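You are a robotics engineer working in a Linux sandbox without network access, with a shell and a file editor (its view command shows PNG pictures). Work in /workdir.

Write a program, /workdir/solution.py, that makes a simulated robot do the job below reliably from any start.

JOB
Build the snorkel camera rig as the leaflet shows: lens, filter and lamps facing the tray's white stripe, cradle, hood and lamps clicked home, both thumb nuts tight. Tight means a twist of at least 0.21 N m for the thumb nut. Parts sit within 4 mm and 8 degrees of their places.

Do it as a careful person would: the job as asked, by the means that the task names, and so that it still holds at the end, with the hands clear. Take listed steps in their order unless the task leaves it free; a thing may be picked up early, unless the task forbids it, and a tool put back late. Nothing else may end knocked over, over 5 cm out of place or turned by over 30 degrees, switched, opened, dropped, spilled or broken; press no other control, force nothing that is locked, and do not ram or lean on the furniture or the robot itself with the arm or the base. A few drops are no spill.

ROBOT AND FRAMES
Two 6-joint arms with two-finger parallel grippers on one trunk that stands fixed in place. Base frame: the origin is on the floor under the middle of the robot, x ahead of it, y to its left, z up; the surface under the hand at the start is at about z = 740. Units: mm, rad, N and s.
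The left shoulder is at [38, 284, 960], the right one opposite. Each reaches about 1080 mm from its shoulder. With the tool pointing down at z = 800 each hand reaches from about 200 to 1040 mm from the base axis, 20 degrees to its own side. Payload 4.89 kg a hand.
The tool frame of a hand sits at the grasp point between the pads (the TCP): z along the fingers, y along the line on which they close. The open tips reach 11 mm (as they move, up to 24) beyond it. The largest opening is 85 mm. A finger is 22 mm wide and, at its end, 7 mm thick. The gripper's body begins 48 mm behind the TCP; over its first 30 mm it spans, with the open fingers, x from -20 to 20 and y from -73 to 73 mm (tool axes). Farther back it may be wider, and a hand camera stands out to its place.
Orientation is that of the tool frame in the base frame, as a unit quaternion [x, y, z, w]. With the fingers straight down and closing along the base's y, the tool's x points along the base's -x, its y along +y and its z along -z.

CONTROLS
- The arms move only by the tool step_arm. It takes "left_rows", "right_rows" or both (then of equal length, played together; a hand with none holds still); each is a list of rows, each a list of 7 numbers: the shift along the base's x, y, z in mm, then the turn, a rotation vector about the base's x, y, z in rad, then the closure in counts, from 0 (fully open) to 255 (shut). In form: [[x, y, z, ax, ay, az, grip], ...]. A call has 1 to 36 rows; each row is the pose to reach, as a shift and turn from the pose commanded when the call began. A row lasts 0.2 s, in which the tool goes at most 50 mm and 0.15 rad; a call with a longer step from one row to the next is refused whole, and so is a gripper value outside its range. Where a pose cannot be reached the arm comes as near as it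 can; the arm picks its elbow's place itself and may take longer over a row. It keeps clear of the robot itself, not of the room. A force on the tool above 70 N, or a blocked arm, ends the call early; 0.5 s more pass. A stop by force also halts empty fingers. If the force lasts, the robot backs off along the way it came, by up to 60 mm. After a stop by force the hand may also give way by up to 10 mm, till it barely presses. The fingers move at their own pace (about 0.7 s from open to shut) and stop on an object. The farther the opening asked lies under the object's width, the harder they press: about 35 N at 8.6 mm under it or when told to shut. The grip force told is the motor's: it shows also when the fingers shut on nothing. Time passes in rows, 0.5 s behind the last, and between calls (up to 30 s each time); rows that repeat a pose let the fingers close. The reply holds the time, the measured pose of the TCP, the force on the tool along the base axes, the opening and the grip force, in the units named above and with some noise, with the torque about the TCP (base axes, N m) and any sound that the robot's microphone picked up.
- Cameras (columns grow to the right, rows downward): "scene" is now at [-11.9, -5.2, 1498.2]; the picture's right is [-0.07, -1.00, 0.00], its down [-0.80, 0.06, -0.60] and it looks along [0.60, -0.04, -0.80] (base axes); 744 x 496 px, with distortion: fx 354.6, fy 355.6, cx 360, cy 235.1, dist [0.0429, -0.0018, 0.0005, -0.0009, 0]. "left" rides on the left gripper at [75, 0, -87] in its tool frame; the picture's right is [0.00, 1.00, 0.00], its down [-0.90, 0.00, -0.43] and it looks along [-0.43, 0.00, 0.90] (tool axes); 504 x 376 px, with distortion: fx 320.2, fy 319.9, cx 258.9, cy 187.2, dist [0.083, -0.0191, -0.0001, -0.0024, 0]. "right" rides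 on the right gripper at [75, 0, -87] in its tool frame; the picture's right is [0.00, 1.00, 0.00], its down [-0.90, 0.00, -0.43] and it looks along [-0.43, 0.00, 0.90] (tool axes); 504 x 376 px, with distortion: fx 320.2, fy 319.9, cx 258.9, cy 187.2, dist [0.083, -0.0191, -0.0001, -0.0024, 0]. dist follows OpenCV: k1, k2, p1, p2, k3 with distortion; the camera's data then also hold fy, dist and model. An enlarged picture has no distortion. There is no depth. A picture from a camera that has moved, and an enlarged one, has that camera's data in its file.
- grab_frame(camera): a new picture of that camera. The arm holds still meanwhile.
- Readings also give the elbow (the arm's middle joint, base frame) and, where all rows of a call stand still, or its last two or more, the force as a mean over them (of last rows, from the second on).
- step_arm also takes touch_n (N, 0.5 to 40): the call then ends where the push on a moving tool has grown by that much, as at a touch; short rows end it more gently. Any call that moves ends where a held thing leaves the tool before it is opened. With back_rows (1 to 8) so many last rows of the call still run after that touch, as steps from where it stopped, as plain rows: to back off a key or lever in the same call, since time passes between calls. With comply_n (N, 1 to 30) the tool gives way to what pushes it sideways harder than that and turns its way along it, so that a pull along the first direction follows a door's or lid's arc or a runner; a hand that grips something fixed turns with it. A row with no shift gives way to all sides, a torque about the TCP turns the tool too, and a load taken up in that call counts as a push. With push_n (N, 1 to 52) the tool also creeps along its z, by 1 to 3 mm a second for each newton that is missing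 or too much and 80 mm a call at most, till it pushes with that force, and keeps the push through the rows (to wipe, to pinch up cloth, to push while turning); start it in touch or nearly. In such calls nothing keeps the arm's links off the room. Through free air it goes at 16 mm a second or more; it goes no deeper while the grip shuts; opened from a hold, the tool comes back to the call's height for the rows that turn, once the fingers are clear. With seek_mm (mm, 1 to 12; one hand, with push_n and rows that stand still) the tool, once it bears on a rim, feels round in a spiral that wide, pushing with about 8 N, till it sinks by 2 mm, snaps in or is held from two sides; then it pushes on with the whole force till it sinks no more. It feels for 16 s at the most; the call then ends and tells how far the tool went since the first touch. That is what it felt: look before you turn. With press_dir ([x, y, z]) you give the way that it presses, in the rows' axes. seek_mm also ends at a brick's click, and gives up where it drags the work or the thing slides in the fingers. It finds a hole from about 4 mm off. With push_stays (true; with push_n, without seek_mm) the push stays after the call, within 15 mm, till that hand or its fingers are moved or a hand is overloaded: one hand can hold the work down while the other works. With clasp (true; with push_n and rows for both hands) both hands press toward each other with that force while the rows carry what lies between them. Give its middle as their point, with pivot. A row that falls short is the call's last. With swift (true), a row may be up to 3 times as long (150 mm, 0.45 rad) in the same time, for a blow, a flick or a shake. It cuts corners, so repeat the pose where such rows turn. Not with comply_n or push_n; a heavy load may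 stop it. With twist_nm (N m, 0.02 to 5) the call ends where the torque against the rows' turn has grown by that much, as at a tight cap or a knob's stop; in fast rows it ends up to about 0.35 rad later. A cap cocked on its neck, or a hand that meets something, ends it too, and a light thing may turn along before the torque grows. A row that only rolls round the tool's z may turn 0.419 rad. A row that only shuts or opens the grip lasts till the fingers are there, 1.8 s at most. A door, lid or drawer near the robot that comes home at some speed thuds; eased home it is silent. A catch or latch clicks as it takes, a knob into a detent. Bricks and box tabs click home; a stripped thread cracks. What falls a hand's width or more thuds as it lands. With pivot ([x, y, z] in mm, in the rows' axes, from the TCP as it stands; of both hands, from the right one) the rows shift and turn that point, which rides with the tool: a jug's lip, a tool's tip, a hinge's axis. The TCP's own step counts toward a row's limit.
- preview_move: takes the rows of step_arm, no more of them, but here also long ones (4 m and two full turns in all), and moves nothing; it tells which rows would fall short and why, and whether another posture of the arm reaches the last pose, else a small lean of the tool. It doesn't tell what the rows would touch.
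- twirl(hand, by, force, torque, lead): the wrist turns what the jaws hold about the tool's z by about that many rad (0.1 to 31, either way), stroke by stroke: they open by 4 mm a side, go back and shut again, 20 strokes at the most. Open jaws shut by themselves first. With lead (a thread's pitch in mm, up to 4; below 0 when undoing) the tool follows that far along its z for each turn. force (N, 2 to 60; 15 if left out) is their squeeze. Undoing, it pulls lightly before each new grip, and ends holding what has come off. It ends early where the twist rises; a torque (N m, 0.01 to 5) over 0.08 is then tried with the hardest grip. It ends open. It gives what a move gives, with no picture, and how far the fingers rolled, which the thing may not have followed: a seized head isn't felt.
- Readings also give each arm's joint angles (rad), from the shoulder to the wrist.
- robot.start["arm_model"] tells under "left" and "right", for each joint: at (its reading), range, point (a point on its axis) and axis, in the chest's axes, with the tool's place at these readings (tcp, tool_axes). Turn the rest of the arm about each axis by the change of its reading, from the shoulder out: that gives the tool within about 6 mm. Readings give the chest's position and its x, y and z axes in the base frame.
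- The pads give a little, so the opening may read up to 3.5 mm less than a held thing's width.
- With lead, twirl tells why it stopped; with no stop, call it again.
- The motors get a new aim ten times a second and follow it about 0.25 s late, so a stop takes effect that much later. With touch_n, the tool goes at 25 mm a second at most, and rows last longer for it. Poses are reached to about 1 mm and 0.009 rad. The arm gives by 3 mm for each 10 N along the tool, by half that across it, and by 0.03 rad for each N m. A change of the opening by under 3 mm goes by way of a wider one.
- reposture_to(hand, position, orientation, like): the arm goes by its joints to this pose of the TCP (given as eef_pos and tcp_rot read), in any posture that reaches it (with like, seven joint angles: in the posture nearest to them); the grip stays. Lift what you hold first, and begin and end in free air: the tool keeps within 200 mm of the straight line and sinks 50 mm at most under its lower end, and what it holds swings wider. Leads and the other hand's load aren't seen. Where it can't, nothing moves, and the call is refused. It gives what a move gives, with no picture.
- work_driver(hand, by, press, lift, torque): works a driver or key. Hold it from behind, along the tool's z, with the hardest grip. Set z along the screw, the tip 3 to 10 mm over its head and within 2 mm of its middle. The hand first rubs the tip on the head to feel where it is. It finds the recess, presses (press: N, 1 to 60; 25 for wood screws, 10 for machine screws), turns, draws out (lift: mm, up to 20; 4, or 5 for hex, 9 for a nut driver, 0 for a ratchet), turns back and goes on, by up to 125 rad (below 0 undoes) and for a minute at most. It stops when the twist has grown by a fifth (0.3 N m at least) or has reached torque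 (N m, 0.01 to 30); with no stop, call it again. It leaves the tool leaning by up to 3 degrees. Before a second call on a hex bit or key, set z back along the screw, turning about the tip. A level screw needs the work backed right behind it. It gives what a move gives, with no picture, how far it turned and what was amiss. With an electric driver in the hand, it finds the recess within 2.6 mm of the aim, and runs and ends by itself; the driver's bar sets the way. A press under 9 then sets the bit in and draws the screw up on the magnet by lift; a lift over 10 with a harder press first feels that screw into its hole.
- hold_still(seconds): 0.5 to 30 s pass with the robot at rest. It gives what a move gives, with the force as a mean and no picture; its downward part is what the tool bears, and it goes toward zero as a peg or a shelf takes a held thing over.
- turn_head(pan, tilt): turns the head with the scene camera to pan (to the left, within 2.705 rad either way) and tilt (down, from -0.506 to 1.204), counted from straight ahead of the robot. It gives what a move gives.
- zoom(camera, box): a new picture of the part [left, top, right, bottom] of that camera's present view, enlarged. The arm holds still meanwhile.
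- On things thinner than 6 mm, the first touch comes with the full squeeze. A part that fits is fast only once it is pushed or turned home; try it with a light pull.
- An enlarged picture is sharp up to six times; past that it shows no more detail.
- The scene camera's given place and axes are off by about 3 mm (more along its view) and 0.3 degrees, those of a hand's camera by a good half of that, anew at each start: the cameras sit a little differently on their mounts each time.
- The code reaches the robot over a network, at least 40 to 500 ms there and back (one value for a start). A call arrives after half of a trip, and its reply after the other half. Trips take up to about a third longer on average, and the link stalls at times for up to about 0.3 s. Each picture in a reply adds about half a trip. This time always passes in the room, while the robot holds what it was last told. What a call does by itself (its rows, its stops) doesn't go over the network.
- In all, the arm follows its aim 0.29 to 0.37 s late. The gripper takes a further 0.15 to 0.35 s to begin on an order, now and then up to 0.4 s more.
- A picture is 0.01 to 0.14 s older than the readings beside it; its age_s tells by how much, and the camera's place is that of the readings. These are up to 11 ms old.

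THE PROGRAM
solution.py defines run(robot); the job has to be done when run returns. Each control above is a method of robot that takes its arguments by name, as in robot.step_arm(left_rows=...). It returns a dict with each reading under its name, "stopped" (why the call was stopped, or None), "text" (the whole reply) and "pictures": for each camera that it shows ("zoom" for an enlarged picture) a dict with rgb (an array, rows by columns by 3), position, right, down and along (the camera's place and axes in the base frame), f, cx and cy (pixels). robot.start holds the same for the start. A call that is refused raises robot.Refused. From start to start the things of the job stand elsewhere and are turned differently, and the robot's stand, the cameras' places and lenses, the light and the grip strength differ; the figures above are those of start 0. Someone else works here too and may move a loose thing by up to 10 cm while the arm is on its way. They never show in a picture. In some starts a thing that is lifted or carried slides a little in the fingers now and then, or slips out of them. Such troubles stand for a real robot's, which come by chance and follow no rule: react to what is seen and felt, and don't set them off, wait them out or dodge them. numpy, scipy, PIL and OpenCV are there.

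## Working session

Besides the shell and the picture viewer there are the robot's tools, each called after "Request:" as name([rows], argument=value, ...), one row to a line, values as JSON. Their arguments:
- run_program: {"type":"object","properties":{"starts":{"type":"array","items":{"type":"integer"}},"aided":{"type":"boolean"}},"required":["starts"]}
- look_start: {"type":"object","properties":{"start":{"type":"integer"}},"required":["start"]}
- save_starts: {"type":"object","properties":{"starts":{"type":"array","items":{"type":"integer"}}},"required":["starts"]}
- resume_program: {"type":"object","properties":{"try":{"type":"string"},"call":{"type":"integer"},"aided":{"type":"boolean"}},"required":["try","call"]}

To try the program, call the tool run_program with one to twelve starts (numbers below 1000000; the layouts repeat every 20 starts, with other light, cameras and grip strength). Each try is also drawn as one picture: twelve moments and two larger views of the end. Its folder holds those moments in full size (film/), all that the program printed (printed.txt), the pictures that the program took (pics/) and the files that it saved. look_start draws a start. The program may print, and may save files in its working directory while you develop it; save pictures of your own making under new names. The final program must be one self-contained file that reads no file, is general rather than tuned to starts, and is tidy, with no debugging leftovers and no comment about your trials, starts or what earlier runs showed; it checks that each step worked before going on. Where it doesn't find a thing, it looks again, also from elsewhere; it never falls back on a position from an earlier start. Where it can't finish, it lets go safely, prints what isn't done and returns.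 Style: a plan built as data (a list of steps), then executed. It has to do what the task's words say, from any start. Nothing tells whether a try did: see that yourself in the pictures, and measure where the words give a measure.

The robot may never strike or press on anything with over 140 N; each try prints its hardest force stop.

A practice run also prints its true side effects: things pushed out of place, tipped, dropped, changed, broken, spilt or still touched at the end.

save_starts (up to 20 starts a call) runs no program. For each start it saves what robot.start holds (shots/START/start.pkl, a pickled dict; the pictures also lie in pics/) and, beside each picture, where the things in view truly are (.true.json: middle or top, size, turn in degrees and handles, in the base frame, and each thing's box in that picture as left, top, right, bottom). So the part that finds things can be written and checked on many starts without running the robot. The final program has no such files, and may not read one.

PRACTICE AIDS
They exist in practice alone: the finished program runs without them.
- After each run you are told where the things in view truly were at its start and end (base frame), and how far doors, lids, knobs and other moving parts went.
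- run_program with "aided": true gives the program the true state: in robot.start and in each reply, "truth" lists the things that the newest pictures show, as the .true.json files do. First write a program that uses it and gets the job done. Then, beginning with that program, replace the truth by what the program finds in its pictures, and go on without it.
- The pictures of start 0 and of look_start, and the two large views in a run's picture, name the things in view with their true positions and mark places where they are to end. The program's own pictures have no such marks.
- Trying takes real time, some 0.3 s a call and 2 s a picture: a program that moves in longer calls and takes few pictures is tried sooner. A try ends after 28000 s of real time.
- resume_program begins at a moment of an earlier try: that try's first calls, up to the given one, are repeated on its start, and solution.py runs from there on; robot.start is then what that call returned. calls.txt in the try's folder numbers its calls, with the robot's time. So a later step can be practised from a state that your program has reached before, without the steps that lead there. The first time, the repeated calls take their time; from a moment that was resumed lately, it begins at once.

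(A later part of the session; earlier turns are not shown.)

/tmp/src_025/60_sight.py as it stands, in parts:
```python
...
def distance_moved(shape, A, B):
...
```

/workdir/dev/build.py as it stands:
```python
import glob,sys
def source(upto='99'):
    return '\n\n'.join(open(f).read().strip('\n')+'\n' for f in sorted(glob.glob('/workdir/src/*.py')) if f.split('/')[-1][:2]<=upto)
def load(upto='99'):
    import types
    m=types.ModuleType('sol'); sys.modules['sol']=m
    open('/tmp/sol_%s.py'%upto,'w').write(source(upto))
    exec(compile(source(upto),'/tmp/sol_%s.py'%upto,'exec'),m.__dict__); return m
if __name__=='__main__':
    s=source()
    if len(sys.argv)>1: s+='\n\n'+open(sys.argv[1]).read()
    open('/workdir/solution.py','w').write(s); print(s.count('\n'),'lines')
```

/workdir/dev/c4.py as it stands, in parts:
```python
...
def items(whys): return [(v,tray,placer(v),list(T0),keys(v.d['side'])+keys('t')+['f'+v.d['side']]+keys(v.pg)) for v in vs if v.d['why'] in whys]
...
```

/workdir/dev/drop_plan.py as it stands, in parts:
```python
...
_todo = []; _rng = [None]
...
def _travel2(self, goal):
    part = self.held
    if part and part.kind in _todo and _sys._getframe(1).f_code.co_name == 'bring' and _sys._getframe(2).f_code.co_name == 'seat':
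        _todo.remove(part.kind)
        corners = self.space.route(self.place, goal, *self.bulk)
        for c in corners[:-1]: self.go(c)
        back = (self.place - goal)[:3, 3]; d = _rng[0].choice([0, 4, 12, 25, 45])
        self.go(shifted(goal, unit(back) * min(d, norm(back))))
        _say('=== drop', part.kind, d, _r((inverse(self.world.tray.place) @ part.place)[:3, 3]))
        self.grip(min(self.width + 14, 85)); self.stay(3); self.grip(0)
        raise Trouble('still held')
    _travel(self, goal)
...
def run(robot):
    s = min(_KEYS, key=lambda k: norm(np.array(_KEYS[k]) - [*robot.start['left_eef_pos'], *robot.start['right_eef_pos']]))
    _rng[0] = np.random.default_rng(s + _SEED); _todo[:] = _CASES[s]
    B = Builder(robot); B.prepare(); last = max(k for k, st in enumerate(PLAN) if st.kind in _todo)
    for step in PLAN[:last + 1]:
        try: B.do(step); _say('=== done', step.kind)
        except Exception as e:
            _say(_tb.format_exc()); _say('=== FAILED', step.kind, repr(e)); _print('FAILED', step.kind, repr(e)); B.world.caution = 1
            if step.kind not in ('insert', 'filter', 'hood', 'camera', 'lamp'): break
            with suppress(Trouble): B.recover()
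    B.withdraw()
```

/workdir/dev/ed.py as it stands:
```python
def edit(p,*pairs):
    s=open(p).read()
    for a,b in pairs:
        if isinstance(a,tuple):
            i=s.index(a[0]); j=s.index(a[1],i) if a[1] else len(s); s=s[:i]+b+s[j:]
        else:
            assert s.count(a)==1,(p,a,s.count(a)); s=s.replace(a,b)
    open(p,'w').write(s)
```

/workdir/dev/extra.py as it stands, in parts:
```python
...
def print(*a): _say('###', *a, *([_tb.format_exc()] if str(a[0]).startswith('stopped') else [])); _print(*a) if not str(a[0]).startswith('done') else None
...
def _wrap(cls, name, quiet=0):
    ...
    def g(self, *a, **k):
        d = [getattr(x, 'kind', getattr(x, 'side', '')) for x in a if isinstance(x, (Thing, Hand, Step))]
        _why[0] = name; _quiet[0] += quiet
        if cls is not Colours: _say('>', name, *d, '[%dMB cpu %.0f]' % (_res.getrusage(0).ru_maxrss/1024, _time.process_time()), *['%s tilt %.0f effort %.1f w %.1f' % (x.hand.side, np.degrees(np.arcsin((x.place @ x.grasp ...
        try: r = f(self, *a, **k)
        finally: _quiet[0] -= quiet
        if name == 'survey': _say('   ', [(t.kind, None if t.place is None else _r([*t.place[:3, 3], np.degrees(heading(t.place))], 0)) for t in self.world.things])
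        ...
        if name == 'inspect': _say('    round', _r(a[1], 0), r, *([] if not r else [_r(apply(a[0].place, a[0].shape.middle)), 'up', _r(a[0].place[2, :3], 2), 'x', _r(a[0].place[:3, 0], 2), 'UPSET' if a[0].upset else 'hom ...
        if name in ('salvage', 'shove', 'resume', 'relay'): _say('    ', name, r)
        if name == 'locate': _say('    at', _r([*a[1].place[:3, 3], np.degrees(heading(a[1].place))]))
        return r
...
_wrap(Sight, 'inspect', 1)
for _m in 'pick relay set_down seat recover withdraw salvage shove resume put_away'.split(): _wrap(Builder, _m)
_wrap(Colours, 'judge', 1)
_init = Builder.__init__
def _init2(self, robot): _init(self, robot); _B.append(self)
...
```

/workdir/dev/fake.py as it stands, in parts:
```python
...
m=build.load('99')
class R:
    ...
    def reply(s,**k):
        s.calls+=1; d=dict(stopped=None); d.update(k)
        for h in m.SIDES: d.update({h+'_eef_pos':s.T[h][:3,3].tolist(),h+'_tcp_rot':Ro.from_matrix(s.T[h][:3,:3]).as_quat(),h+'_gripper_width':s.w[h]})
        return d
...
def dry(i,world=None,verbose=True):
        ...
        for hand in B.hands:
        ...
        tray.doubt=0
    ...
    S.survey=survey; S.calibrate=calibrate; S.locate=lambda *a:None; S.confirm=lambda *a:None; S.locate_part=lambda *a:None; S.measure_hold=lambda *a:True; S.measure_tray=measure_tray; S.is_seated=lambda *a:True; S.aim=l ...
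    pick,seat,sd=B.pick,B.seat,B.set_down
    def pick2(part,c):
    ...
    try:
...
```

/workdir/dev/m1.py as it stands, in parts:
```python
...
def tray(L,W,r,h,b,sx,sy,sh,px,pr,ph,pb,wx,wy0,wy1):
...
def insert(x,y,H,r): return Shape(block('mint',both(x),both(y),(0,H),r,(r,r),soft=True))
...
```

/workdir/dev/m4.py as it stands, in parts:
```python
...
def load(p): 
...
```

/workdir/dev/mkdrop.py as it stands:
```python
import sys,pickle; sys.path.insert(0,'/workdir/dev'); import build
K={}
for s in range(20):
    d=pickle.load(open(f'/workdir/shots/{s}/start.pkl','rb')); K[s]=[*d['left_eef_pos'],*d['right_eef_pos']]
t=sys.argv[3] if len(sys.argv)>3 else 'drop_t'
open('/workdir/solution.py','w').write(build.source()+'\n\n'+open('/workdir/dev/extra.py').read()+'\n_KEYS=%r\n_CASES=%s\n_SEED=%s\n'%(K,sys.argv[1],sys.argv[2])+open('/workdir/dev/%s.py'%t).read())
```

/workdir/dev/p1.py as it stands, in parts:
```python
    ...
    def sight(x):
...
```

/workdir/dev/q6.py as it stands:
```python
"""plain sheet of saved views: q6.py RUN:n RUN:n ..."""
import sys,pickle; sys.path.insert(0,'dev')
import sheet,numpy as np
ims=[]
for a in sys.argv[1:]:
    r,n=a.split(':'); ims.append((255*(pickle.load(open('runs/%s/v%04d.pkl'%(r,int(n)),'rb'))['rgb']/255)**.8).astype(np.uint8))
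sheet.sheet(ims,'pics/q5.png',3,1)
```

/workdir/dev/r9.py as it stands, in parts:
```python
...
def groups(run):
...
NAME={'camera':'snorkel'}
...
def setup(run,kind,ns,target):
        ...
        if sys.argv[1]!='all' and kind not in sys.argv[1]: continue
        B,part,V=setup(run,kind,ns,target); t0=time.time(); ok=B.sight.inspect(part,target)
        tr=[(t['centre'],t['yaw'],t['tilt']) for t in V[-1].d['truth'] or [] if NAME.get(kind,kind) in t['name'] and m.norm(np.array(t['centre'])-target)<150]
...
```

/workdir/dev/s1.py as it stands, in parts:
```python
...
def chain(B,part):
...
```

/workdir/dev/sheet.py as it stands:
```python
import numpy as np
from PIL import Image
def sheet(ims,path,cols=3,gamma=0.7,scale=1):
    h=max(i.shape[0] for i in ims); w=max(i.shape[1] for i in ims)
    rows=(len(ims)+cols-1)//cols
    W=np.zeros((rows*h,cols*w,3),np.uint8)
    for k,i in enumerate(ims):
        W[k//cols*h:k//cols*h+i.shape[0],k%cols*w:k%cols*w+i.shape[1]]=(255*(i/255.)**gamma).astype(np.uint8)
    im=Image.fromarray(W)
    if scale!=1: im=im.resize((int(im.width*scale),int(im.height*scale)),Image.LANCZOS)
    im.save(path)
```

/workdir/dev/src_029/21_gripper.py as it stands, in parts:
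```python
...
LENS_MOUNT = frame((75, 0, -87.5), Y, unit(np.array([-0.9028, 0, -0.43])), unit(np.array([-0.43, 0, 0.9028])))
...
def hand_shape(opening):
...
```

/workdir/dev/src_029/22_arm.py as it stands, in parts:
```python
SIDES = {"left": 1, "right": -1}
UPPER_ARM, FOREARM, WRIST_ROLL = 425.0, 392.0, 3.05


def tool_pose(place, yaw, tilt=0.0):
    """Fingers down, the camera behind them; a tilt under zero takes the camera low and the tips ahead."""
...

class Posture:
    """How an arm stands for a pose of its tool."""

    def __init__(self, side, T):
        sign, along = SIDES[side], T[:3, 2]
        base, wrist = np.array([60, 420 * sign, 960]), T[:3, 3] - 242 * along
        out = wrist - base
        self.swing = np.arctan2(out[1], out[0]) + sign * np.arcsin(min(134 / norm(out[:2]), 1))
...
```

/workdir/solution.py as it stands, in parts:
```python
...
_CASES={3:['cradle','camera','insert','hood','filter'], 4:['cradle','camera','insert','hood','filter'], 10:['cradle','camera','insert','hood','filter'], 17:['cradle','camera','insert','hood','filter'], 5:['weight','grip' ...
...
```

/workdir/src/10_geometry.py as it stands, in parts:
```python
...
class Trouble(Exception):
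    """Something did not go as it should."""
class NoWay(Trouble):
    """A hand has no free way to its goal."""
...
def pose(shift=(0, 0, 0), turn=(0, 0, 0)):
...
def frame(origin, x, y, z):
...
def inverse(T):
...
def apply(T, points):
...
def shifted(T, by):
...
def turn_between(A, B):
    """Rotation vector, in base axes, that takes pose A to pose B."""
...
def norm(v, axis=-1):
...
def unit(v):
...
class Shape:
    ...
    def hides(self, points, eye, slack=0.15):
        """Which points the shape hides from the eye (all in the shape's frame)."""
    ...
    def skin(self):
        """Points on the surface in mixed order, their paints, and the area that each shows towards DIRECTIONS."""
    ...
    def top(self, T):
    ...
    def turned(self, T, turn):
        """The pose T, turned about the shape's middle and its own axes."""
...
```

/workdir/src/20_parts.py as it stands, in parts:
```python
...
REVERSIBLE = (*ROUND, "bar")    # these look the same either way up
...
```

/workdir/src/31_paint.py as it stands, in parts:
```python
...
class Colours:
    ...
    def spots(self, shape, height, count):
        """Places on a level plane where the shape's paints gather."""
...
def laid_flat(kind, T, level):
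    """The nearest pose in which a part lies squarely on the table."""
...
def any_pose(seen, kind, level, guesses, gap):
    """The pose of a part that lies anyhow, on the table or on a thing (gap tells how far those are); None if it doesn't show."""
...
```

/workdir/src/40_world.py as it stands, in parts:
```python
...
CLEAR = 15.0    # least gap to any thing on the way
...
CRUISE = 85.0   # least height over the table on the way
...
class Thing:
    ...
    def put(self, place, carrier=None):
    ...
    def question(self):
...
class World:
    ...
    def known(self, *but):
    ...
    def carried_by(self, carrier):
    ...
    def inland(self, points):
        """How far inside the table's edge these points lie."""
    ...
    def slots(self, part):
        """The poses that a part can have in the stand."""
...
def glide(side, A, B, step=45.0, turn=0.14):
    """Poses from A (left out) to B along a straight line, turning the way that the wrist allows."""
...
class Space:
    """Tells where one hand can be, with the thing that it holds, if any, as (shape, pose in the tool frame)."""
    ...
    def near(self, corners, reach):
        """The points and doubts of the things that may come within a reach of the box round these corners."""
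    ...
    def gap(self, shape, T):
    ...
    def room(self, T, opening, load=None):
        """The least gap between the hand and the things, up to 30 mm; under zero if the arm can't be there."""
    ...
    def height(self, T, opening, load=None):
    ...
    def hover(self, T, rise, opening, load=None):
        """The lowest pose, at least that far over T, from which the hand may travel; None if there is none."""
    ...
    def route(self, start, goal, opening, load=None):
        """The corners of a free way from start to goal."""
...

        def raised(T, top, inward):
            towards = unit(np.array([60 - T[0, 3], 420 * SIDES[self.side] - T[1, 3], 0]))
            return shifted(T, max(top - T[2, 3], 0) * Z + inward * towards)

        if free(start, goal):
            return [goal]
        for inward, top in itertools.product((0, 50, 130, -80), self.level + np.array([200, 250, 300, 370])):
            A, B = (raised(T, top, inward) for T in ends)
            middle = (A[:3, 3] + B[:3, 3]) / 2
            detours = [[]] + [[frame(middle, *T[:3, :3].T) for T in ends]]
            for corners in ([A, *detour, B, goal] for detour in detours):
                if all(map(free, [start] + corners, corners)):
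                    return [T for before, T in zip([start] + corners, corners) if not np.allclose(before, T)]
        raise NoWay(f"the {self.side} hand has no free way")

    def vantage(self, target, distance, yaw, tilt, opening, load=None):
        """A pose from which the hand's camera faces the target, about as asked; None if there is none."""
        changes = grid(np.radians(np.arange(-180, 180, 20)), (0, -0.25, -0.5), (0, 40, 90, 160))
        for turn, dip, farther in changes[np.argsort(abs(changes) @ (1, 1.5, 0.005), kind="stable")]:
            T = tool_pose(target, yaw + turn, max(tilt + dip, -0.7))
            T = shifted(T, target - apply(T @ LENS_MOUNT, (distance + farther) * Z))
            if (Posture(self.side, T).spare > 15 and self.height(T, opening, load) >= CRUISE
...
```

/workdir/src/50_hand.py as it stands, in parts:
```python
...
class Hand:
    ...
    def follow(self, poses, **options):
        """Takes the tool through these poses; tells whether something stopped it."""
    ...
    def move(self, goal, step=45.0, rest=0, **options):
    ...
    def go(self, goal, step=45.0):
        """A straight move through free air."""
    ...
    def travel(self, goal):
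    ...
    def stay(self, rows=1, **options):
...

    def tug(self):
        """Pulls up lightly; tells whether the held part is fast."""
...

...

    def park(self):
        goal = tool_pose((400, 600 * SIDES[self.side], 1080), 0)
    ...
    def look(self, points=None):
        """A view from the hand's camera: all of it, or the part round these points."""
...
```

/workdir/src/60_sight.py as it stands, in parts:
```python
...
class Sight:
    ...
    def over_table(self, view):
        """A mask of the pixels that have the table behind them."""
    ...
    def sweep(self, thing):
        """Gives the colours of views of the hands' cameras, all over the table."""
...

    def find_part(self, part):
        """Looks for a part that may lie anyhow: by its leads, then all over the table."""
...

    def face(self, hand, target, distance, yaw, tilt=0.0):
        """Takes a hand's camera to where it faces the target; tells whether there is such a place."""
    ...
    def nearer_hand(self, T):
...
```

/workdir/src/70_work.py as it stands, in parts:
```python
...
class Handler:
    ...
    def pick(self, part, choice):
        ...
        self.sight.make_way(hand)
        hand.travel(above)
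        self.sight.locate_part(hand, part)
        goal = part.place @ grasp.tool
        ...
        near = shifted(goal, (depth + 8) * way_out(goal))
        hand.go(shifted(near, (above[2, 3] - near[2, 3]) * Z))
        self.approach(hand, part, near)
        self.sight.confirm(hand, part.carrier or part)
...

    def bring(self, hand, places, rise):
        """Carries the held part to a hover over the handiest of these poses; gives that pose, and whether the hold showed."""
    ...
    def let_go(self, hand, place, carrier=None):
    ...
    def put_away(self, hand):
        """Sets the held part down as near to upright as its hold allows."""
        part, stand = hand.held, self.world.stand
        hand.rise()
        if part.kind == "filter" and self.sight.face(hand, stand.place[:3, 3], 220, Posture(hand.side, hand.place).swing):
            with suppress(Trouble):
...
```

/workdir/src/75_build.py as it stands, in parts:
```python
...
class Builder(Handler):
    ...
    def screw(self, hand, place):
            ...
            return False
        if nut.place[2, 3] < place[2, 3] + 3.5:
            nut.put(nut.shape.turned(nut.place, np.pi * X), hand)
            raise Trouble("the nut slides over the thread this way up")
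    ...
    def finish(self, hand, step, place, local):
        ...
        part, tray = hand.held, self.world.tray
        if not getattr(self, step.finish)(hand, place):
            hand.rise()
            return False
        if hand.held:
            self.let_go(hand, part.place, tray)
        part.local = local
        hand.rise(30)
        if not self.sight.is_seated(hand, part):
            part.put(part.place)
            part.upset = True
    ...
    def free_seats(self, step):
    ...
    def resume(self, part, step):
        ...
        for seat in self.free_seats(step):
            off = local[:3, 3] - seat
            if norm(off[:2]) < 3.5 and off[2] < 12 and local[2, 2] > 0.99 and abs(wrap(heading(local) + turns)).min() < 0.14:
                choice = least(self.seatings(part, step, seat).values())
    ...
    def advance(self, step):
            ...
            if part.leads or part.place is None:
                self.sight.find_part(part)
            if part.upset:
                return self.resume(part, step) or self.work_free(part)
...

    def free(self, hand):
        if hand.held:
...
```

```bash
cd /workdir; cp -r src dev/src_030; cat > /tmp/e1.py <<'EOF'
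import sys; sys.path.insert(0,'dev')
from ed import edit
edit('src/50_hand.py',
(("    def tug(self):", "    def park(self):"),
'''    def tug(self, by=9.0):
        """Pulls the held part up by this much; tells whether it proved fast, and then eases off again."""
        start = self.place
        for _ in range(8):
            self.move(shifted(start, by * Z), np.clip(by / 10, 1, 3), touch_n=6)
            self.stay(3)
            if self.link.readings[self.side + "_ft_force"][2] < -5.5:
                self.move(start, 2)
                return True
            if self.place[2, 3] > start[2, 3] + by - 3:
                break
        return False

    def straighten(self):
        """Raises the low side of a held part that is a little askew, so that it can't lock on a post."""
        part = self.held
        flat = laid_flat(part.kind, part.place, 0)
        if 0.03 < norm(turn_between(flat, part.place)) < 0.3:
            flat = shifted(flat, (part.shape.top(part.place) - part.shape.top(flat)) * Z)
            self.follow(glide(self.side, self.place, flat @ inverse(part.local), 2, 0.02), touch_n=12)

    def headway(self, least=0.0):
        """How far the hand has to rise before it may travel."""
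        space, goal = self.space, shifted(self.place, least * Z)
        while ((space.height(goal, *self.bulk) < CRUISE or space.room(goal, *self.bulk) < CLEAR)
               and Posture(self.side, shifted(goal, 10 * Z)).spare > 0):
            goal = shifted(goal, 10 * Z)
        return goal[2, 3] - self.place[2, 3]

    def rise(self, least=0.0):
        by = self.headway(least)
        if by > 0:
            self.go(shifted(self.place, by * Z), 25)

'''))
edit('src/60_sight.py',
(("    def find_part(self, part):", "    def face(self"),
'''    def find_part(self, part, seats):
        """Looks for a part that may lie anyhow, or have one of these poses: by its leads, then all over the table."""
        more = (spot for colours in self.sweep(part) for spot in colours.spots(part.shape, self.world.level + 15, 1))
        tried = []
        for lead in itertools.chain(part.leads, more):
            if self.world.inland(lead[None])[0] > -100 and all(norm(lead - other) > 50 for other in tried):
                tried.append(lead)
                if self.inspect(part, lead, seats):
                    middle = apply(part.place, part.shape.middle)
                    if norm(middle - lead) < 80 or self.inspect(part, middle, seats):
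                        part.leads = ()
                        return
                    part.put(None)
        raise Trouble(f"no {part.kind} is to be seen")

    def inspect(self, part, target, seats):
        """Looks for a part round the target, from three sides; tells whether it is there."""
        world, shape, hand = self.world, part.shape, self.nearer_hand(pose(target))
        hand.opening, swing = 85.0, Posture(hand.side, tool_pose(target, 0)).swing
        seen = [self.colours(hand.side, hand.look(), world.known(part), wholly=False) for turn in (-1.7, 0, 1.7)
                if self.face(hand, target, 230 + shape.radius, swing + turn, -0.05)]
        for colours in seen:
            colours.open &= self.over_table(colours.view)
        before = [] if part.place is None else [part.place]
        place = any_pose(seen, part.kind, world.level, before + seats, Space(hand.side, world, part).gap) if len(seen) > 1 else None
        if place is None:
            return False
        either_way = place, shape.turned(place, np.pi * X)
        if part.kind == "insert":
            place = max(either_way, key=partial(ink, [colours.view for colours in seen]))
        elif part.kind in REVERSIBLE:
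            place = max(either_way, key=lambda T: T[:3, 2] @ sum([P[:3, 2] for P in before], 0.3 * Z))
        part.put(place)
        part.studied, part.upset = False, place[2, 2] < 0.9999 or abs(place[2, 3] - world.level) > 0.1
        for slot in world.slots(part):
            if distance_moved(shape, slot, place) < 9:
                part.put(slot, world.stand)
                part.upset = False
        return True

    def in_view(self, T, thing):
        """Whether the camera of a tool with this pose would see much of a thing."""
        camera, points = T @ LENS_MOUNT, apply(thing.place, thing.shape.skin[0][:100])
        local = apply(inverse(camera), points)
        seen = (abs(local[:, :2]) < local[:, 2:] * (0.75, 0.55)).all(1)
        for other in self.world.known(thing, *self.world.carried_by(thing)):
            back = inverse(other.place)
            seen &= ~other.shape.hides(apply(back, points), apply(back, camera[:3, 3]))
        return seen.mean() > 0.4

    def outlook(self, hand, thing, T):
        """The pose T if a hand's camera has the thing in view from there, else one from which it has."""
        yaw, middle = np.arctan2(*T[1::-1, 1]) - np.pi / 2, apply(thing.place, thing.shape.middle)
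        others = (hand.space.vantage(middle, 230, yaw + turn, 0, *hand.bulk) for turn in (0, 1.5, -1.5, 3))
        return next((P for P in itertools.chain([T], others) if P is not None and self.in_view(P, thing)), T)

'''))
edit('src/70_work.py',
('''        hand.travel(above)
        self.sight.locate_part''','''        hand.travel(self.sight.outlook(hand, part.carrier or part, above))
        self.sight.locate_part'''),
("        hand.go(shifted(near, (above[2, 3] - near[2, 3]) * Z))\n","        hand.travel(shifted(near, (above[2, 3] - near[2, 3]) * Z))\n"),
('''    def bring(self, hand, places, rise):''','''    def lift(self, hand):
        """Lifts the held part clear of the things that it is on; lets go of it if they hold it fast."""
        part = hand.held
        if hand.space.gap(part.shape, part.place) < 3:
            hand.straighten()
            if hand.tug(hand.headway(9)):
                self.let_go(hand, part.place)
                part.upset = True
                part.question()
                raise Trouble(f"the {part.kind} is caught")
        hand.rise()

    def bring(self, hand, places, rise):'''),
('''        part, stand = hand.held, self.world.stand
        hand.rise()
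''','''        part, stand = hand.held, self.world.stand
        self.lift(hand)
'''))
edit('src/75_build.py',
("        if nut.place[2, 3] < place[2, 3] + 3.5:\n","        if nut.place[2, 3] < place[2, 3] + 3.5 and not hand.tug():\n"),
('''(hand, place):
            hand.rise()
            return False''','''(hand, place):
            self.lift(hand)
            return False'''),
('''            off = local[:3, 3] - seat
            if norm(off[:2]) < 3.5 and off[2] < 12 and local[2, 2] > 0.99 and''','''            off = apply(local, part.shape.middle) - part.shape.middle - seat
            if norm(off[:2]) < 4 and off[2] < 12 and local[2, 2] > 0.98 and'''),
('''                self.sight.find_part(part)
''','''                self.sight.find_part(part, [self.world.tray.place @ pose(seat) for seat in self.free_seats(step)])
'''),
('''        if hand.held:
            self.put_away(hand)
        hand.rise()
''','''        try:
            if hand.held:
                self.put_away(hand)
        finally:
            hand.rise()
''') if False else ("    def free(self, hand):","    def free(self, hand):"))
edit('dev/r9.py',("ok=B.sight.inspect(part,target)","ok=B.sight.inspect(part,target,[B.world.tray.place@m.pose(s) for st in m.PLAN if st.kind==kind for s in B.free_seats(st)])"))
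edit('dev/fake.py',("d.update({h+'_eef_pos'","d.update({h+'_ft_force':[0,0,0],h+'_eef_pos'"),
("    pick,seat,sd=","    ol=S.outlook\n    def ol2(h,t,T):\n        P=ol(h,t,T)\n        if P is not T or not S.in_view(T,t): out.append('[OUTLOOK %s %s]'%(t.kind,P is not T))\n        return P\n    S.outlook=ol2\n    pick,seat,sd="))
EOF
python /tmp/e1.py; export OMP_NUM_THREADS=1 OPENBLAS_NUM_THREADS=1; head -12 dev/r1.py; time python dev/r9.py cradle,filter 030_start4 030_start3 030_start17
```

```text
"""all locate views: prior-settled share / colour score, vs truth"""
import sys,glob; sys.path.insert(0,'dev')
import build,views,data,numpy as np
m=build.load()
def scene(v):
    W=m.World(); W.level=v.d['level']; W.outline=v.d['outline']
    for t,(k,T,c) in zip(W.things,v.d['things']):
        t.carrier=None; t.local=T
    for t,(k,T,c) in zip(W.things,v.d['things']):
        if c=='stand' and W.stand.place is not None and T is not None: t.put(T,W.stand)
        if c=='tray' and W.tray.place is not None and T is not None: t.put(T,W.tray)
    return W
030_start4 50 cradle True [718.4  57.9 766.8] [ 0.05 -0.    1.  ] UPSET [] 13s
030_start3 50 cradle True [ 633.6 -115.9  769.5] [-0.   -0.15  0.99] UPSET [([633.0, -116.0, 768.0], 11.0, 9)] 10s
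030_start3 73 cradle True [ 5.613e+02 -2.000e-01  7.532e+02] [0. 0. 1.] home [([561.0, 0.0, 752.0], 45.0, 0)] 10s
030_start3 358 filter True [ 651.7 -169.1  799.8] [ 0.06 -0.09  0.99] UPSET [([650.0, -167.0, 799.0], 10.0, 2)] 7s
030_start17 51 cradle True [624.7  78.8 766.4] [-0. -0.  1.] UPSET [([625.0, 79.0, 767.0], 82.0, 0)] 7s
030_start17 92 cradle True [ 500.4 -149.5  751.9] [ 0. -0.  1.] home [([501.0, -149.0, 752.0], 135.0, 0)] 7s
030_start17 364 filter True [661.6   9.6 799.6] [-0.01  0.02  1.  ] UPSET [([662.0, 10.0, 799.0], 9.0, 0)] 7s
real	1m3.283s
user	1m1.437s
sys	0m1.567s
```

```bash
cd /workdir; export OMP_NUM_THREADS=1 OPENBLAS_NUM_THREADS=1; python - <<'EOF'
import sys; sys.path.insert(0,'dev')
from ed import edit
edit('src/70_work.py',('''                part.question()
                raise Trouble(f"the {part.kind} is caught")''','''                part.question()
                hand.rise(30)
                raise Trouble(f"the {part.kind} is caught")'''))
EOF
cat > dev/r10.py <<'EOF'
"""seat guesses alone on all recorded inspects: false positives?"""
import sys,glob,os; sys.path.insert(0,'dev')
import r9,numpy as np
m=r9.m; m.tumble=lambda *a:[]
for run in sys.argv[1:]:
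    run=os.path.basename(run)
    for kind,ns,target in r9.groups(run):
        B,part,V=r9.setup(run,kind,ns,target); part.put(None)
        seats=[B.world.tray.place@m.pose(s) for st in m.PLAN if st.kind==kind for s in B.free_seats(st)]
        ok=B.sight.inspect(part,target,seats)
        tr=[(t['centre'],t['yaw'],t['tilt']) for t in V[-1].d['truth'] or [] if r9.NAME.get(kind,kind) in t['name']]
        print(run,ns[0],kind,ok,'%.0f'%min([m.norm(s[:2,3]-target[:2]) for s in seats],default=-1),*([np.round(m.apply(part.place,part.shape.middle),1),np.round(part.place[2,:3],2),tr] if ok else []),flush=True)
EOF
time python dev/r10.py runs/029_* runs/030_* 2>&1 | awk '{ if ($4=="False") {n[$3]++} else print } END {for (k in n) print k, n[k], "false"}'
```

```text
030_start10 52 cradle True 155 [554.5  38.2 767.5] [0.01 0.01 1.  ] [([554.0, 37.0, 767.0], -3.0, 0)]
030_start10 97 camera True 147 [547.5  37.1 787.2] [ 0.   -0.09  1.  ] [([547.0, 38.0, 785.0], -4.0, 0)]
030_start17 51 cradle True 58 [624.7  78.8 766.4] [-0. -0.  1.] [([625.0, 79.0, 767.0], 82.0, 0)]
030_start17 149 camera True 90 [660.3  35.2 786.4] [ 0.02 -0.02  1.  ] [([660.0, 35.0, 785.0], 8.0, 0)]
030_start17 364 filter True 2 [661.6   9.6 799.6] [-0.01  0.02  1.  ] [([662.0, 10.0, 799.0], 9.0, 0)]
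030_start3 358 filter True 32 [ 650.1 -167.3  800.2] [-0.   -0.03  1.  ] [([650.0, -167.0, 799.0], 10.0, 2)]
030_start4 50 cradle True 247 [718.4  57.9 766.8] [ 0.05 -0.    1.  ] [([719.0, 60.0, 766.0], -90.0, 0)]
030_start5 414 bar True 71 [588.8 -28.8 844. ] [0.   0.01 1.  ] [([589.0, -29.0, 843.0], -15.0, 0)]
030_start9 338 grip True 220 [532.3 125.6 798.4] [0.08 0.06 0.99] [([752.0, 155.0, 754.0], 129.0, 90), ([560.0, 298.0, 776.0], 16.0, 0)]
camera 2 false
insert 8 false
cradle 5 false
nut 20 false
weight 6 false
filter 3 false
hood 6 false
lamp 7 false
bar 9 false
grip 8 false
float 6 false
real	2m17.687s
user	2m7.756s
sys	0m9.264s
```

```bash
cd /workdir; export OMP_NUM_THREADS=1 OPENBLAS_NUM_THREADS=1; cat > /tmp/t1.py <<'EOF'
import sys,glob,os; sys.path.insert(0,'dev')
import r9,numpy as np
m=r9.m; m.tumble=lambda *a:[]
wd=m.will_do
def w(score,area,share): print('   score/area %.2f area %.0f share %.2f'%(score/(area+1e-9),area,share),wd(score,area,share)); return wd(score,area,share)
m.will_do=w
for run,kinds in (('030_start9','grip'),('030_start4','cradle'),('030_start10','camera')):
    for kind,ns,target in r9.groups(run):
        if kind not in kinds: continue
        B,part,V=r9.setup(run,kind,ns,target); part.put(None)
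        seats=[B.world.tray.place@m.pose(s) for st in m.PLAN if st.kind==kind for s in B.free_seats(st)]
        print(run,ns,B.sight.inspect(part,target,seats))
EOF
python /tmp/t1.py; python dev/q6.py 030_start9:338 030_start9:340 030_start9:342
```

```text
   score/area -1.81 area 5033 share 0.23 False
   score/area -1.14 area 16920 share 0.10 False
030_start9 [285, 287, 289] False
   score/area 0.00 area 0 share 0.00 False
   score/area -1.71 area 10477 share 0.29 False
030_start9 [310, 312, 314] False
   score/area 0.00 area 0 share 0.00 False
   score/area 0.34 area 38 share 0.57 True
   score/area -1.77 area 85 share 0.55 False
   score/area -1.80 area 301 share 0.55 False
   score/area -1.11 area 253 share 0.55 False
   score/area 0.50 area 815 share 0.29 False
030_start9 [338, 340, 342] True
   score/area -1.87 area 32394 share 0.12 False
   score/area -1.90 area 24269 share 0.16 False
030_start9 [364, 366, 368] False
   score/area 1.32 area 21114 share 0.66 True
   score/area 0.93 area 14391 share 0.51 True
   score/area 0.94 area 15056 share 0.58 True
   score/area 1.38 area 21310 share 0.59 True
   score/area 1.24 area 18306 share 0.41 False
030_start4 [50, 52, 54] True
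   score/area 1.57 area 35039 share 0.62 True
   score/area -1.89 area 32722 share 0.42 False
   score/area -1.85 area 35756 share 0.48 False
   score/area 1.24 area 33913 share 0.44 True
   score/area 0.68 area 24100 share 0.18 False
030_start10 [97, 99, 101] True
```

View /workdir/pics/q5.png

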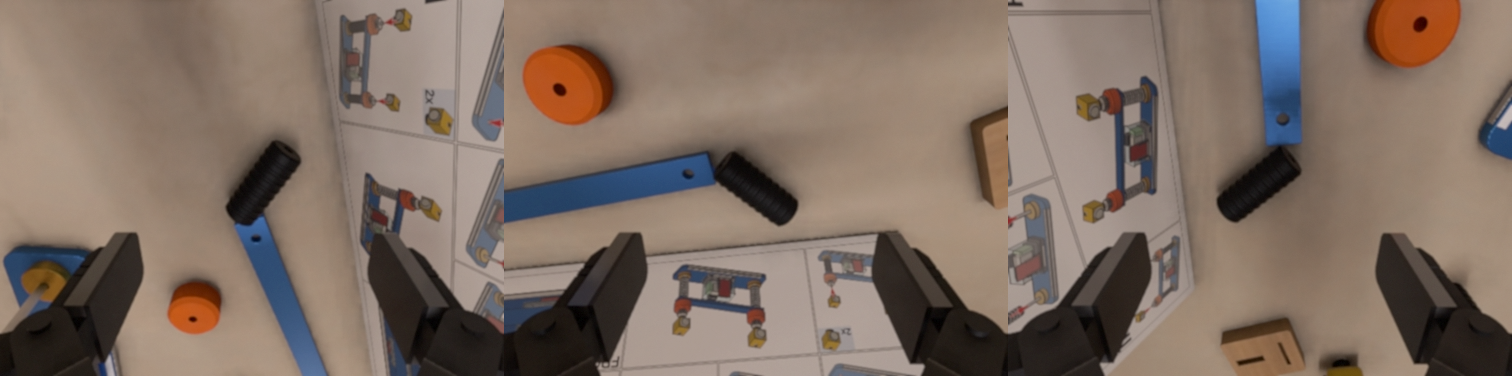

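```bash
cd /workdir; export OMP_NUM_THREADS=1 OPENBLAS_NUM_THREADS=1; time timeout 570 python dev/fake.py "range(20)" q
```

```text
0  | sim 929 s, 303 calls, cpu 37 s
1  | sim 937 s, 311 calls, cpu 32 s
2 lam:r-15/4 RELAY | sim 949 s, 314 calls, cpu 57 s
3  | sim 930 s, 299 calls, cpu 42 s
4  | sim 909 s, 303 calls, cpu 32 s
5  | sim 878 s, 284 calls, cpu 31 s
6  | sim 900 s, 301 calls, cpu 37 s
7 [grip: the left hand has no free way] FAIL found no way to mount the grip | sim 287 s, 134 calls, cpu 17 s
8  | sim 942 s, 312 calls, cpu 38 s
9  | sim 911 s, 307 calls, cpu 39 s
10  | sim 923 s, 296 calls, cpu 33 s
11  | sim 902 s, 298 calls, cpu 37 s
12  | sim 922 s, 301 calls, cpu 44 s
13 lam:r-15/5 RELAY | sim 954 s, 320 calls, cpu 59 s
real	9m30.016s
user	9m29.582s
sys	0m0.143s
```

```bash
cd /workdir; export OMP_NUM_THREADS=1 OPENBLAS_NUM_THREADS=1; cat > /tmp/t2.py <<'EOF'
import sys,traceback; sys.path.insert(0,'dev')
import fake,numpy as np
m=fake.m
ro=m.Space.route
def r2(self,s,g,*b):
    try: return ro(self,s,g,*b)
    except m.NoWay:
        print([f.name for f in traceback.extract_stack()][-4:],np.round(s[:3,3]),np.round(g[:3,3]),b[0],self.room(s,*b),self.room(g,*b),m.Posture(self.side,s).spare,m.Posture(self.side,s).roll,m.Posture(self.side,g).spare,m.Posture(self.side,g).roll); raise
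m.Space.route=r2
fake.dry(7)
EOF
python /tmp/t2.py
```

```text
['make_way', 'park', 'travel', 'r2'] [432. -66. 860.] [ 400.  600. 1080.] 50.0 16.637111262923668 30 169.9124597645133 -1.132282488059435 70.61613940597846 -0.8426736741738736
['survey', 'park', 'travel', 'r2'] [432. -66. 860.] [ 400.  600. 1080.] 50.0 16.637111262923668 30 169.9124597645133 -1.132282488059435 70.61613940597846 -0.8426736741738736
['survey', 'park', 'travel', 'r2'] [432. -66. 860.] [ 400.  600. 1080.] 50.0 16.637111262923668 30 169.9124597645133 -1.132282488059435 70.61613940597846 -0.8426736741738736
['survey', 'park', 'travel', 'r2'] [432. -66. 860.] [ 400.  600. 1080.] 50.0 16.637111262923668 30 169.9124597645133 -1.132282488059435 70.61613940597846 -0.8426736741738736
['survey', 'park', 'travel', 'r2'] [432. -66. 860.] [ 400.  600. 1080.] 50.0 16.637111262923668 30 169.9124597645133 -1.132282488059435 70.61613940597846 -0.8426736741738736
['survey', 'park', 'travel', 'r2'] [432. -66. 860.] [ 400.  600. 1080.] 50.0 16.637111262923668 30 169.9124597645133 -1.132282488059435 70.61613940597846 -0.8426736741738736
['withdraw', 'park', 'travel', 'r2'] [432. -66. 860.] [ 400.  600. 1080.] 50.0 16.637111262923668 30 169.9124597645133 -1.132282488059435 70.61613940597846 -0.8426736741738736
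7 cra:l0/2 cam:r0/2 ins:l0/3 hoo:l0/1 fil:l0/2 wei:r-39/2 wei:l-39/2 gri:r-39/1 [grip: the left hand has no free way] FAIL found no way to mount the grip | sim 287 s, 134 calls, cpu 22 s
```

```bash
cd /workdir; export OMP_NUM_THREADS=1 OPENBLAS_NUM_THREADS=1; cat > /tmp/t2.py <<'EOF'
import sys,traceback,pickle; sys.path.insert(0,'dev')
import fake,numpy as np
m=fake.m
ro=m.Space.route
def r2(self,s,g,*b):
    try: return ro(self,s,g,*b)
    except m.NoWay:
        np.set_printoptions(suppress=True,precision=2)
        print(s)
        for top in (860,880,900,940,990,1040,1110):
            T=m.shifted(s,(top-s[2,3])*m.Z); P=m.Posture(self.side,T); print(top,self.room(T,*b),P.spare,P.roll,self.gap(m.hand_shape(50),T))
        for top in (940,1040,1110):
          A=m.shifted(s,(top-s[2,3])*m.Z)
          print(top,[(round(self.room(T,*b)),round(m.Posture(self.side,T).spare)) for T in m.glide(self.side,A,g,25,.12)])
        sys.exit()
m.Space.route=r2
fake.dry(7)
EOF
python /tmp/t2.py; python - <<'EOF'
import pickle,numpy as np
t,o=pickle.load(open('/workdir/dev/world7.pkl','rb'))
for k,T in t: print(k,None if T is None else np.round([*T[:3,3],np.degrees(np.arctan2(T[1,0],T[0,0]))]))
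EOF
```

```text
[[  0.08   1.    -0.06 431.77]
 [  0.77  -0.1   -0.63 -66.15]
 [ -0.63  -0.    -0.78 859.77]
 [  0.     0.     0.     1.  ]]
860 16.81556294242614 169.9124597645133 -1.132282488059435 16.81556294242614
880 21.203911502683866 169.9124597645133 -1.132282488059435 21.203911502683866
900 21.203911502683923 169.9124597645133 -1.132282488059435 21.203911502683923
940 21.203911502683923 169.9124597645133 -1.132282488059435 21.203911502683923
990 30 169.9124597645133 -1.132282488059435 30
1040 30 169.9124597645133 -1.132282488059435 30
1110 30 169.9124597645133 -1.132282488059435 30
940 [(29, 159), (30, 148), (30, 137), (30, 127), (30, 109), (30, 93), (30, 77), (30, 62), (30, 48), (30, 36), (30, 24), (30, 14), (30, 5), (-2, -2), (-8, -8), (-12, -12), (-15, -15), (-16, -16), (-15, -15), (-12, -12), (-8, -8), (-2, -2), (30, 7), (30, 16), (30, 28), (30, 41), (30, 55), (30, 71)]
1040 [(30, 158), (30, 147), (30, 136), (30, 125), (30, 106), (30, 89), (30, 73), (30, 58), (30, 44), (30, 31), (30, 20), (30, 10), (30, 1), (-5, -5), (-11, -11), (-14, -14), (-16, -16), (-16, -16), (-13, -13), (-9, -9), (-3, -3), (30, 5), (30, 15), (30, 26), (30, 40), (30, 54), (30, 71)]
1110 [(30, 158), (30, 147), (30, 136), (30, 125), (30, 106), (30, 89), (30, 73), (30, 58), (30, 44), (30, 31), (30, 20), (30, 10), (30, 1), (-5, -5), (-11, -11), (-14, -14), (-16, -16), (-16, -16), (-13, -13), (-9, -9), (-3, -3), (30, 5), (30, 15), (30, 26), (30, 40), (30, 54), (30, 71)]
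leaflet [964.  38. 740. -88.]
tray [548. -54. 740.   9.]
bar [806.  30. 740.  81.]
stand [694. 314. 740. -83.]
hood [562. 303. 740. -14.]
cradle [597.  82. 740. -61.]
camera [ 407.  172.  740. -158.]
lamp [512.  83. 740. 178.]
lamp [ 775. -457.  740.   79.]
float [ 598. -200.  740.   -0.]
float [ 697. -375.  740.   -0.]
grip [ 513. -239.  740.    1.]
grip [ 874. -306.  740.    0.]
weight [ 437. -195.  740.    1.]
weight [ 749. -256.  740.    1.]
nut [ 685. -258.  740.    1.]
nut [ 661. -202.  740.    1.]
filter [670. 311. 746. -83.]
insert [710. 316. 746. -83.]
```

```bash
cd /workdir; export OMP_NUM_THREADS=1 OPENBLAS_NUM_THREADS=1; cat > dev/t_route.py <<'EOF'
"""random pairs of hover poses: how often is there no route?"""
import sys,pickle,time; sys.path.insert(0,'dev')
import build,numpy as np
m=build.load('41'); rng=np.random.default_rng(1); n=bad=0; t0=time.time()
for i in eval(sys.argv[1]):
    W=m.World(); things,W.outline=pickle.load(open(f'dev/world{i}.pkl','rb'))
    for t,(k,T) in zip(W.things,things):
        if t.carrier is None: t.local=T
    for side in m.SIDES:
        sp=m.Space(side,W); P=[]
        while len(P)<24:
            p=(rng.uniform(380,950),rng.uniform(-550,550),760); T=m.tool_pose(p,rng.uniform(-np.pi,np.pi),rng.choice([0,0,-.68,-.35,.4,-1.0]))
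            if m.Posture(side,T).spare>0:
                H=sp.hover(T,rng.choice([0,0,100]),50)
                if H is not None: P.append(H)
        park=m.tool_pose((400,600*m.SIDES[side],1080),0)
        for A,B in [(P[k],P[k+1]) for k in range(0,16,2)]+[(A,park) for A in P[16:]]:
            n+=1
            try: sp.route(A,B,50)
            except m.NoWay:
                bad+=1; print(i,side,*[(np.round(T[:3,3]).tolist(),round(np.degrees(np.arcsin(T[2,0]))),round(m.Posture(side,T).roll,1),round(m.Posture(side,T).spare)) for T in (A,B)],flush=True)
print(bad,'of',n,'%.0f s'%(time.time()-t0))
EOF
python dev/t_route.py "range(0,20,2)" | tail -30
```

```text
10 left ([634.0, -290.0, 846.0], 0, np.float64(2.7), 0) ([664.0, 31.0, 875.0], 23, np.float64(-2.7), 48)
14 right ([640.0, 273.0, 846.0], 0, np.float64(-0.9), 10) ([398.0, -486.0, 846.0], 0, np.float64(2.8), 21)
18 left ([447.0, -159.0, 860.0], -57, np.float64(-2.6), 52) ([400.0, 600.0, 1080.0], 0, np.float64(-0.8), 71)
3 of 320 17 s
```

```bash
cd /workdir; export OMP_NUM_THREADS=1 OPENBLAS_NUM_THREADS=1; python - <<'EOF'
import sys; sys.path.insert(0,'dev')
from ed import edit
edit('src/40_world.py',(("        def raised(T, top, inward):","    def vantage(self"),
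'''        def raised(T, top, inward):
            towards = unit((BASES[self.side] - T[:3, 3]) * (1, 1, 0))
            return shifted(T, max(top - T[2, 3], 0) * Z + inward * towards)

        def at_ease(T):
            out = (wrist_of(T) - BASES[self.side]) * (1, 1, 0)
            return shifted(T, 520 * unit(out) - out)

        ways, long_ways = [[]], []
        for inward, top in itertools.product((0, 50, 130, -80), self.level + np.array([200, 250, 300, 370])):
            A, B = (raised(T, top, inward) for T in ends)
            halfway = [frame((A[:3, 3] + B[:3, 3]) / 2, *T[:3, :3].T) for T in ends]
            ways += [[A, B], [A, *halfway, B]]
            long_ways += [[A, *map(at_ease, [A, B]), B], [A, *map(at_ease, [A, *halfway, B]), B]]
        for way in ways + long_ways:
            legs = list(zip([start, *way], [*way, goal]))
            if all(free(*leg) for leg in legs):
                return [B for A, B in legs if not (way and np.allclose(A, B))]
        raise NoWay(f"the {self.side} hand has no free way")

'''))
edit('src/22_arm.py',
('''SIDES = {"left": 1, "right": -1}
''','''SIDES = {"left": 1, "right": -1}
BASES = {side: np.array([60.0, 420 * sign, 960]) for side, sign in SIDES.items()}
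'''),
('''class Posture:''','''def wrist_of(T):
    return apply(T, -242 * Z)


class Posture:'''),
("        base, wrist = np.array([60, 420 * sign, 960]), T[:3, 3] - 242 * along\n","        base, wrist = BASES[side], wrist_of(T)\n"))
EOF
python dev/t_route.py "range(0,20)" | tail -30
```

```text
0 of 640 38 s
```

```bash
cd /workdir; export OMP_NUM_THREADS=1 OPENBLAS_NUM_THREADS=1; python - <<'EOF'
import sys; sys.path.insert(0,'dev')
from ed import edit
edit('dev/drop_plan.py',
("part.kind in _todo and","part.kind in [k for k, _ in _todo] and"),
("        _todo.remove(part.kind)\n","        case = next(c for c in _todo if c[0] == part.kind); _todo.remove(case)\n"),
("d = _rng[0].choice([0, 4, 12, 25, 45])","d = case[1]"),
("_todo[:] = _CASES[s]","_todo[:] = [(c.rstrip('0123456789'), int(c[len(c.rstrip('0123456789')):])) for c in _CASES[s].split()]"),
("if st.kind in _todo)","if st.kind in [k for k, _ in _todo])"))
edit('dev/extra.py',("'pick relay set_down seat recover withdraw salvage shove resume put_away'","'pick relay set_down seat recover withdraw salvage shove resume put_away lift'"),
("_wrap(Colours, 'judge', 1)","_wrap(Colours, 'judge', 1)\n_wrap(Hand, 'tug'); _wrap(Hand, 'straighten')"),
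("('salvage', 'shove', 'resume', 'relay')","('salvage', 'shove', 'resume', 'relay', 'tug')"))
EOF
python dev/fake.py "[7]" q
python dev/mkdrop.py "{17:'cradle45 hood0 filter45',4:'cradle25 camera0 insert0 hood4 filter0',3:'cradle4 hood12 filter25',6:'cradle0 insert4 filter4 weight0 weight4',9:'grip0 bar4',11:'bar0 nut45',8:'bar12 float0 float12 nut0 lamp0',15:'bar2 bar25 nut4 lamp4 lamp12'}" 1 drop_plan
```

```text
7  | sim 923 s, 302 calls, cpu 41 s
```

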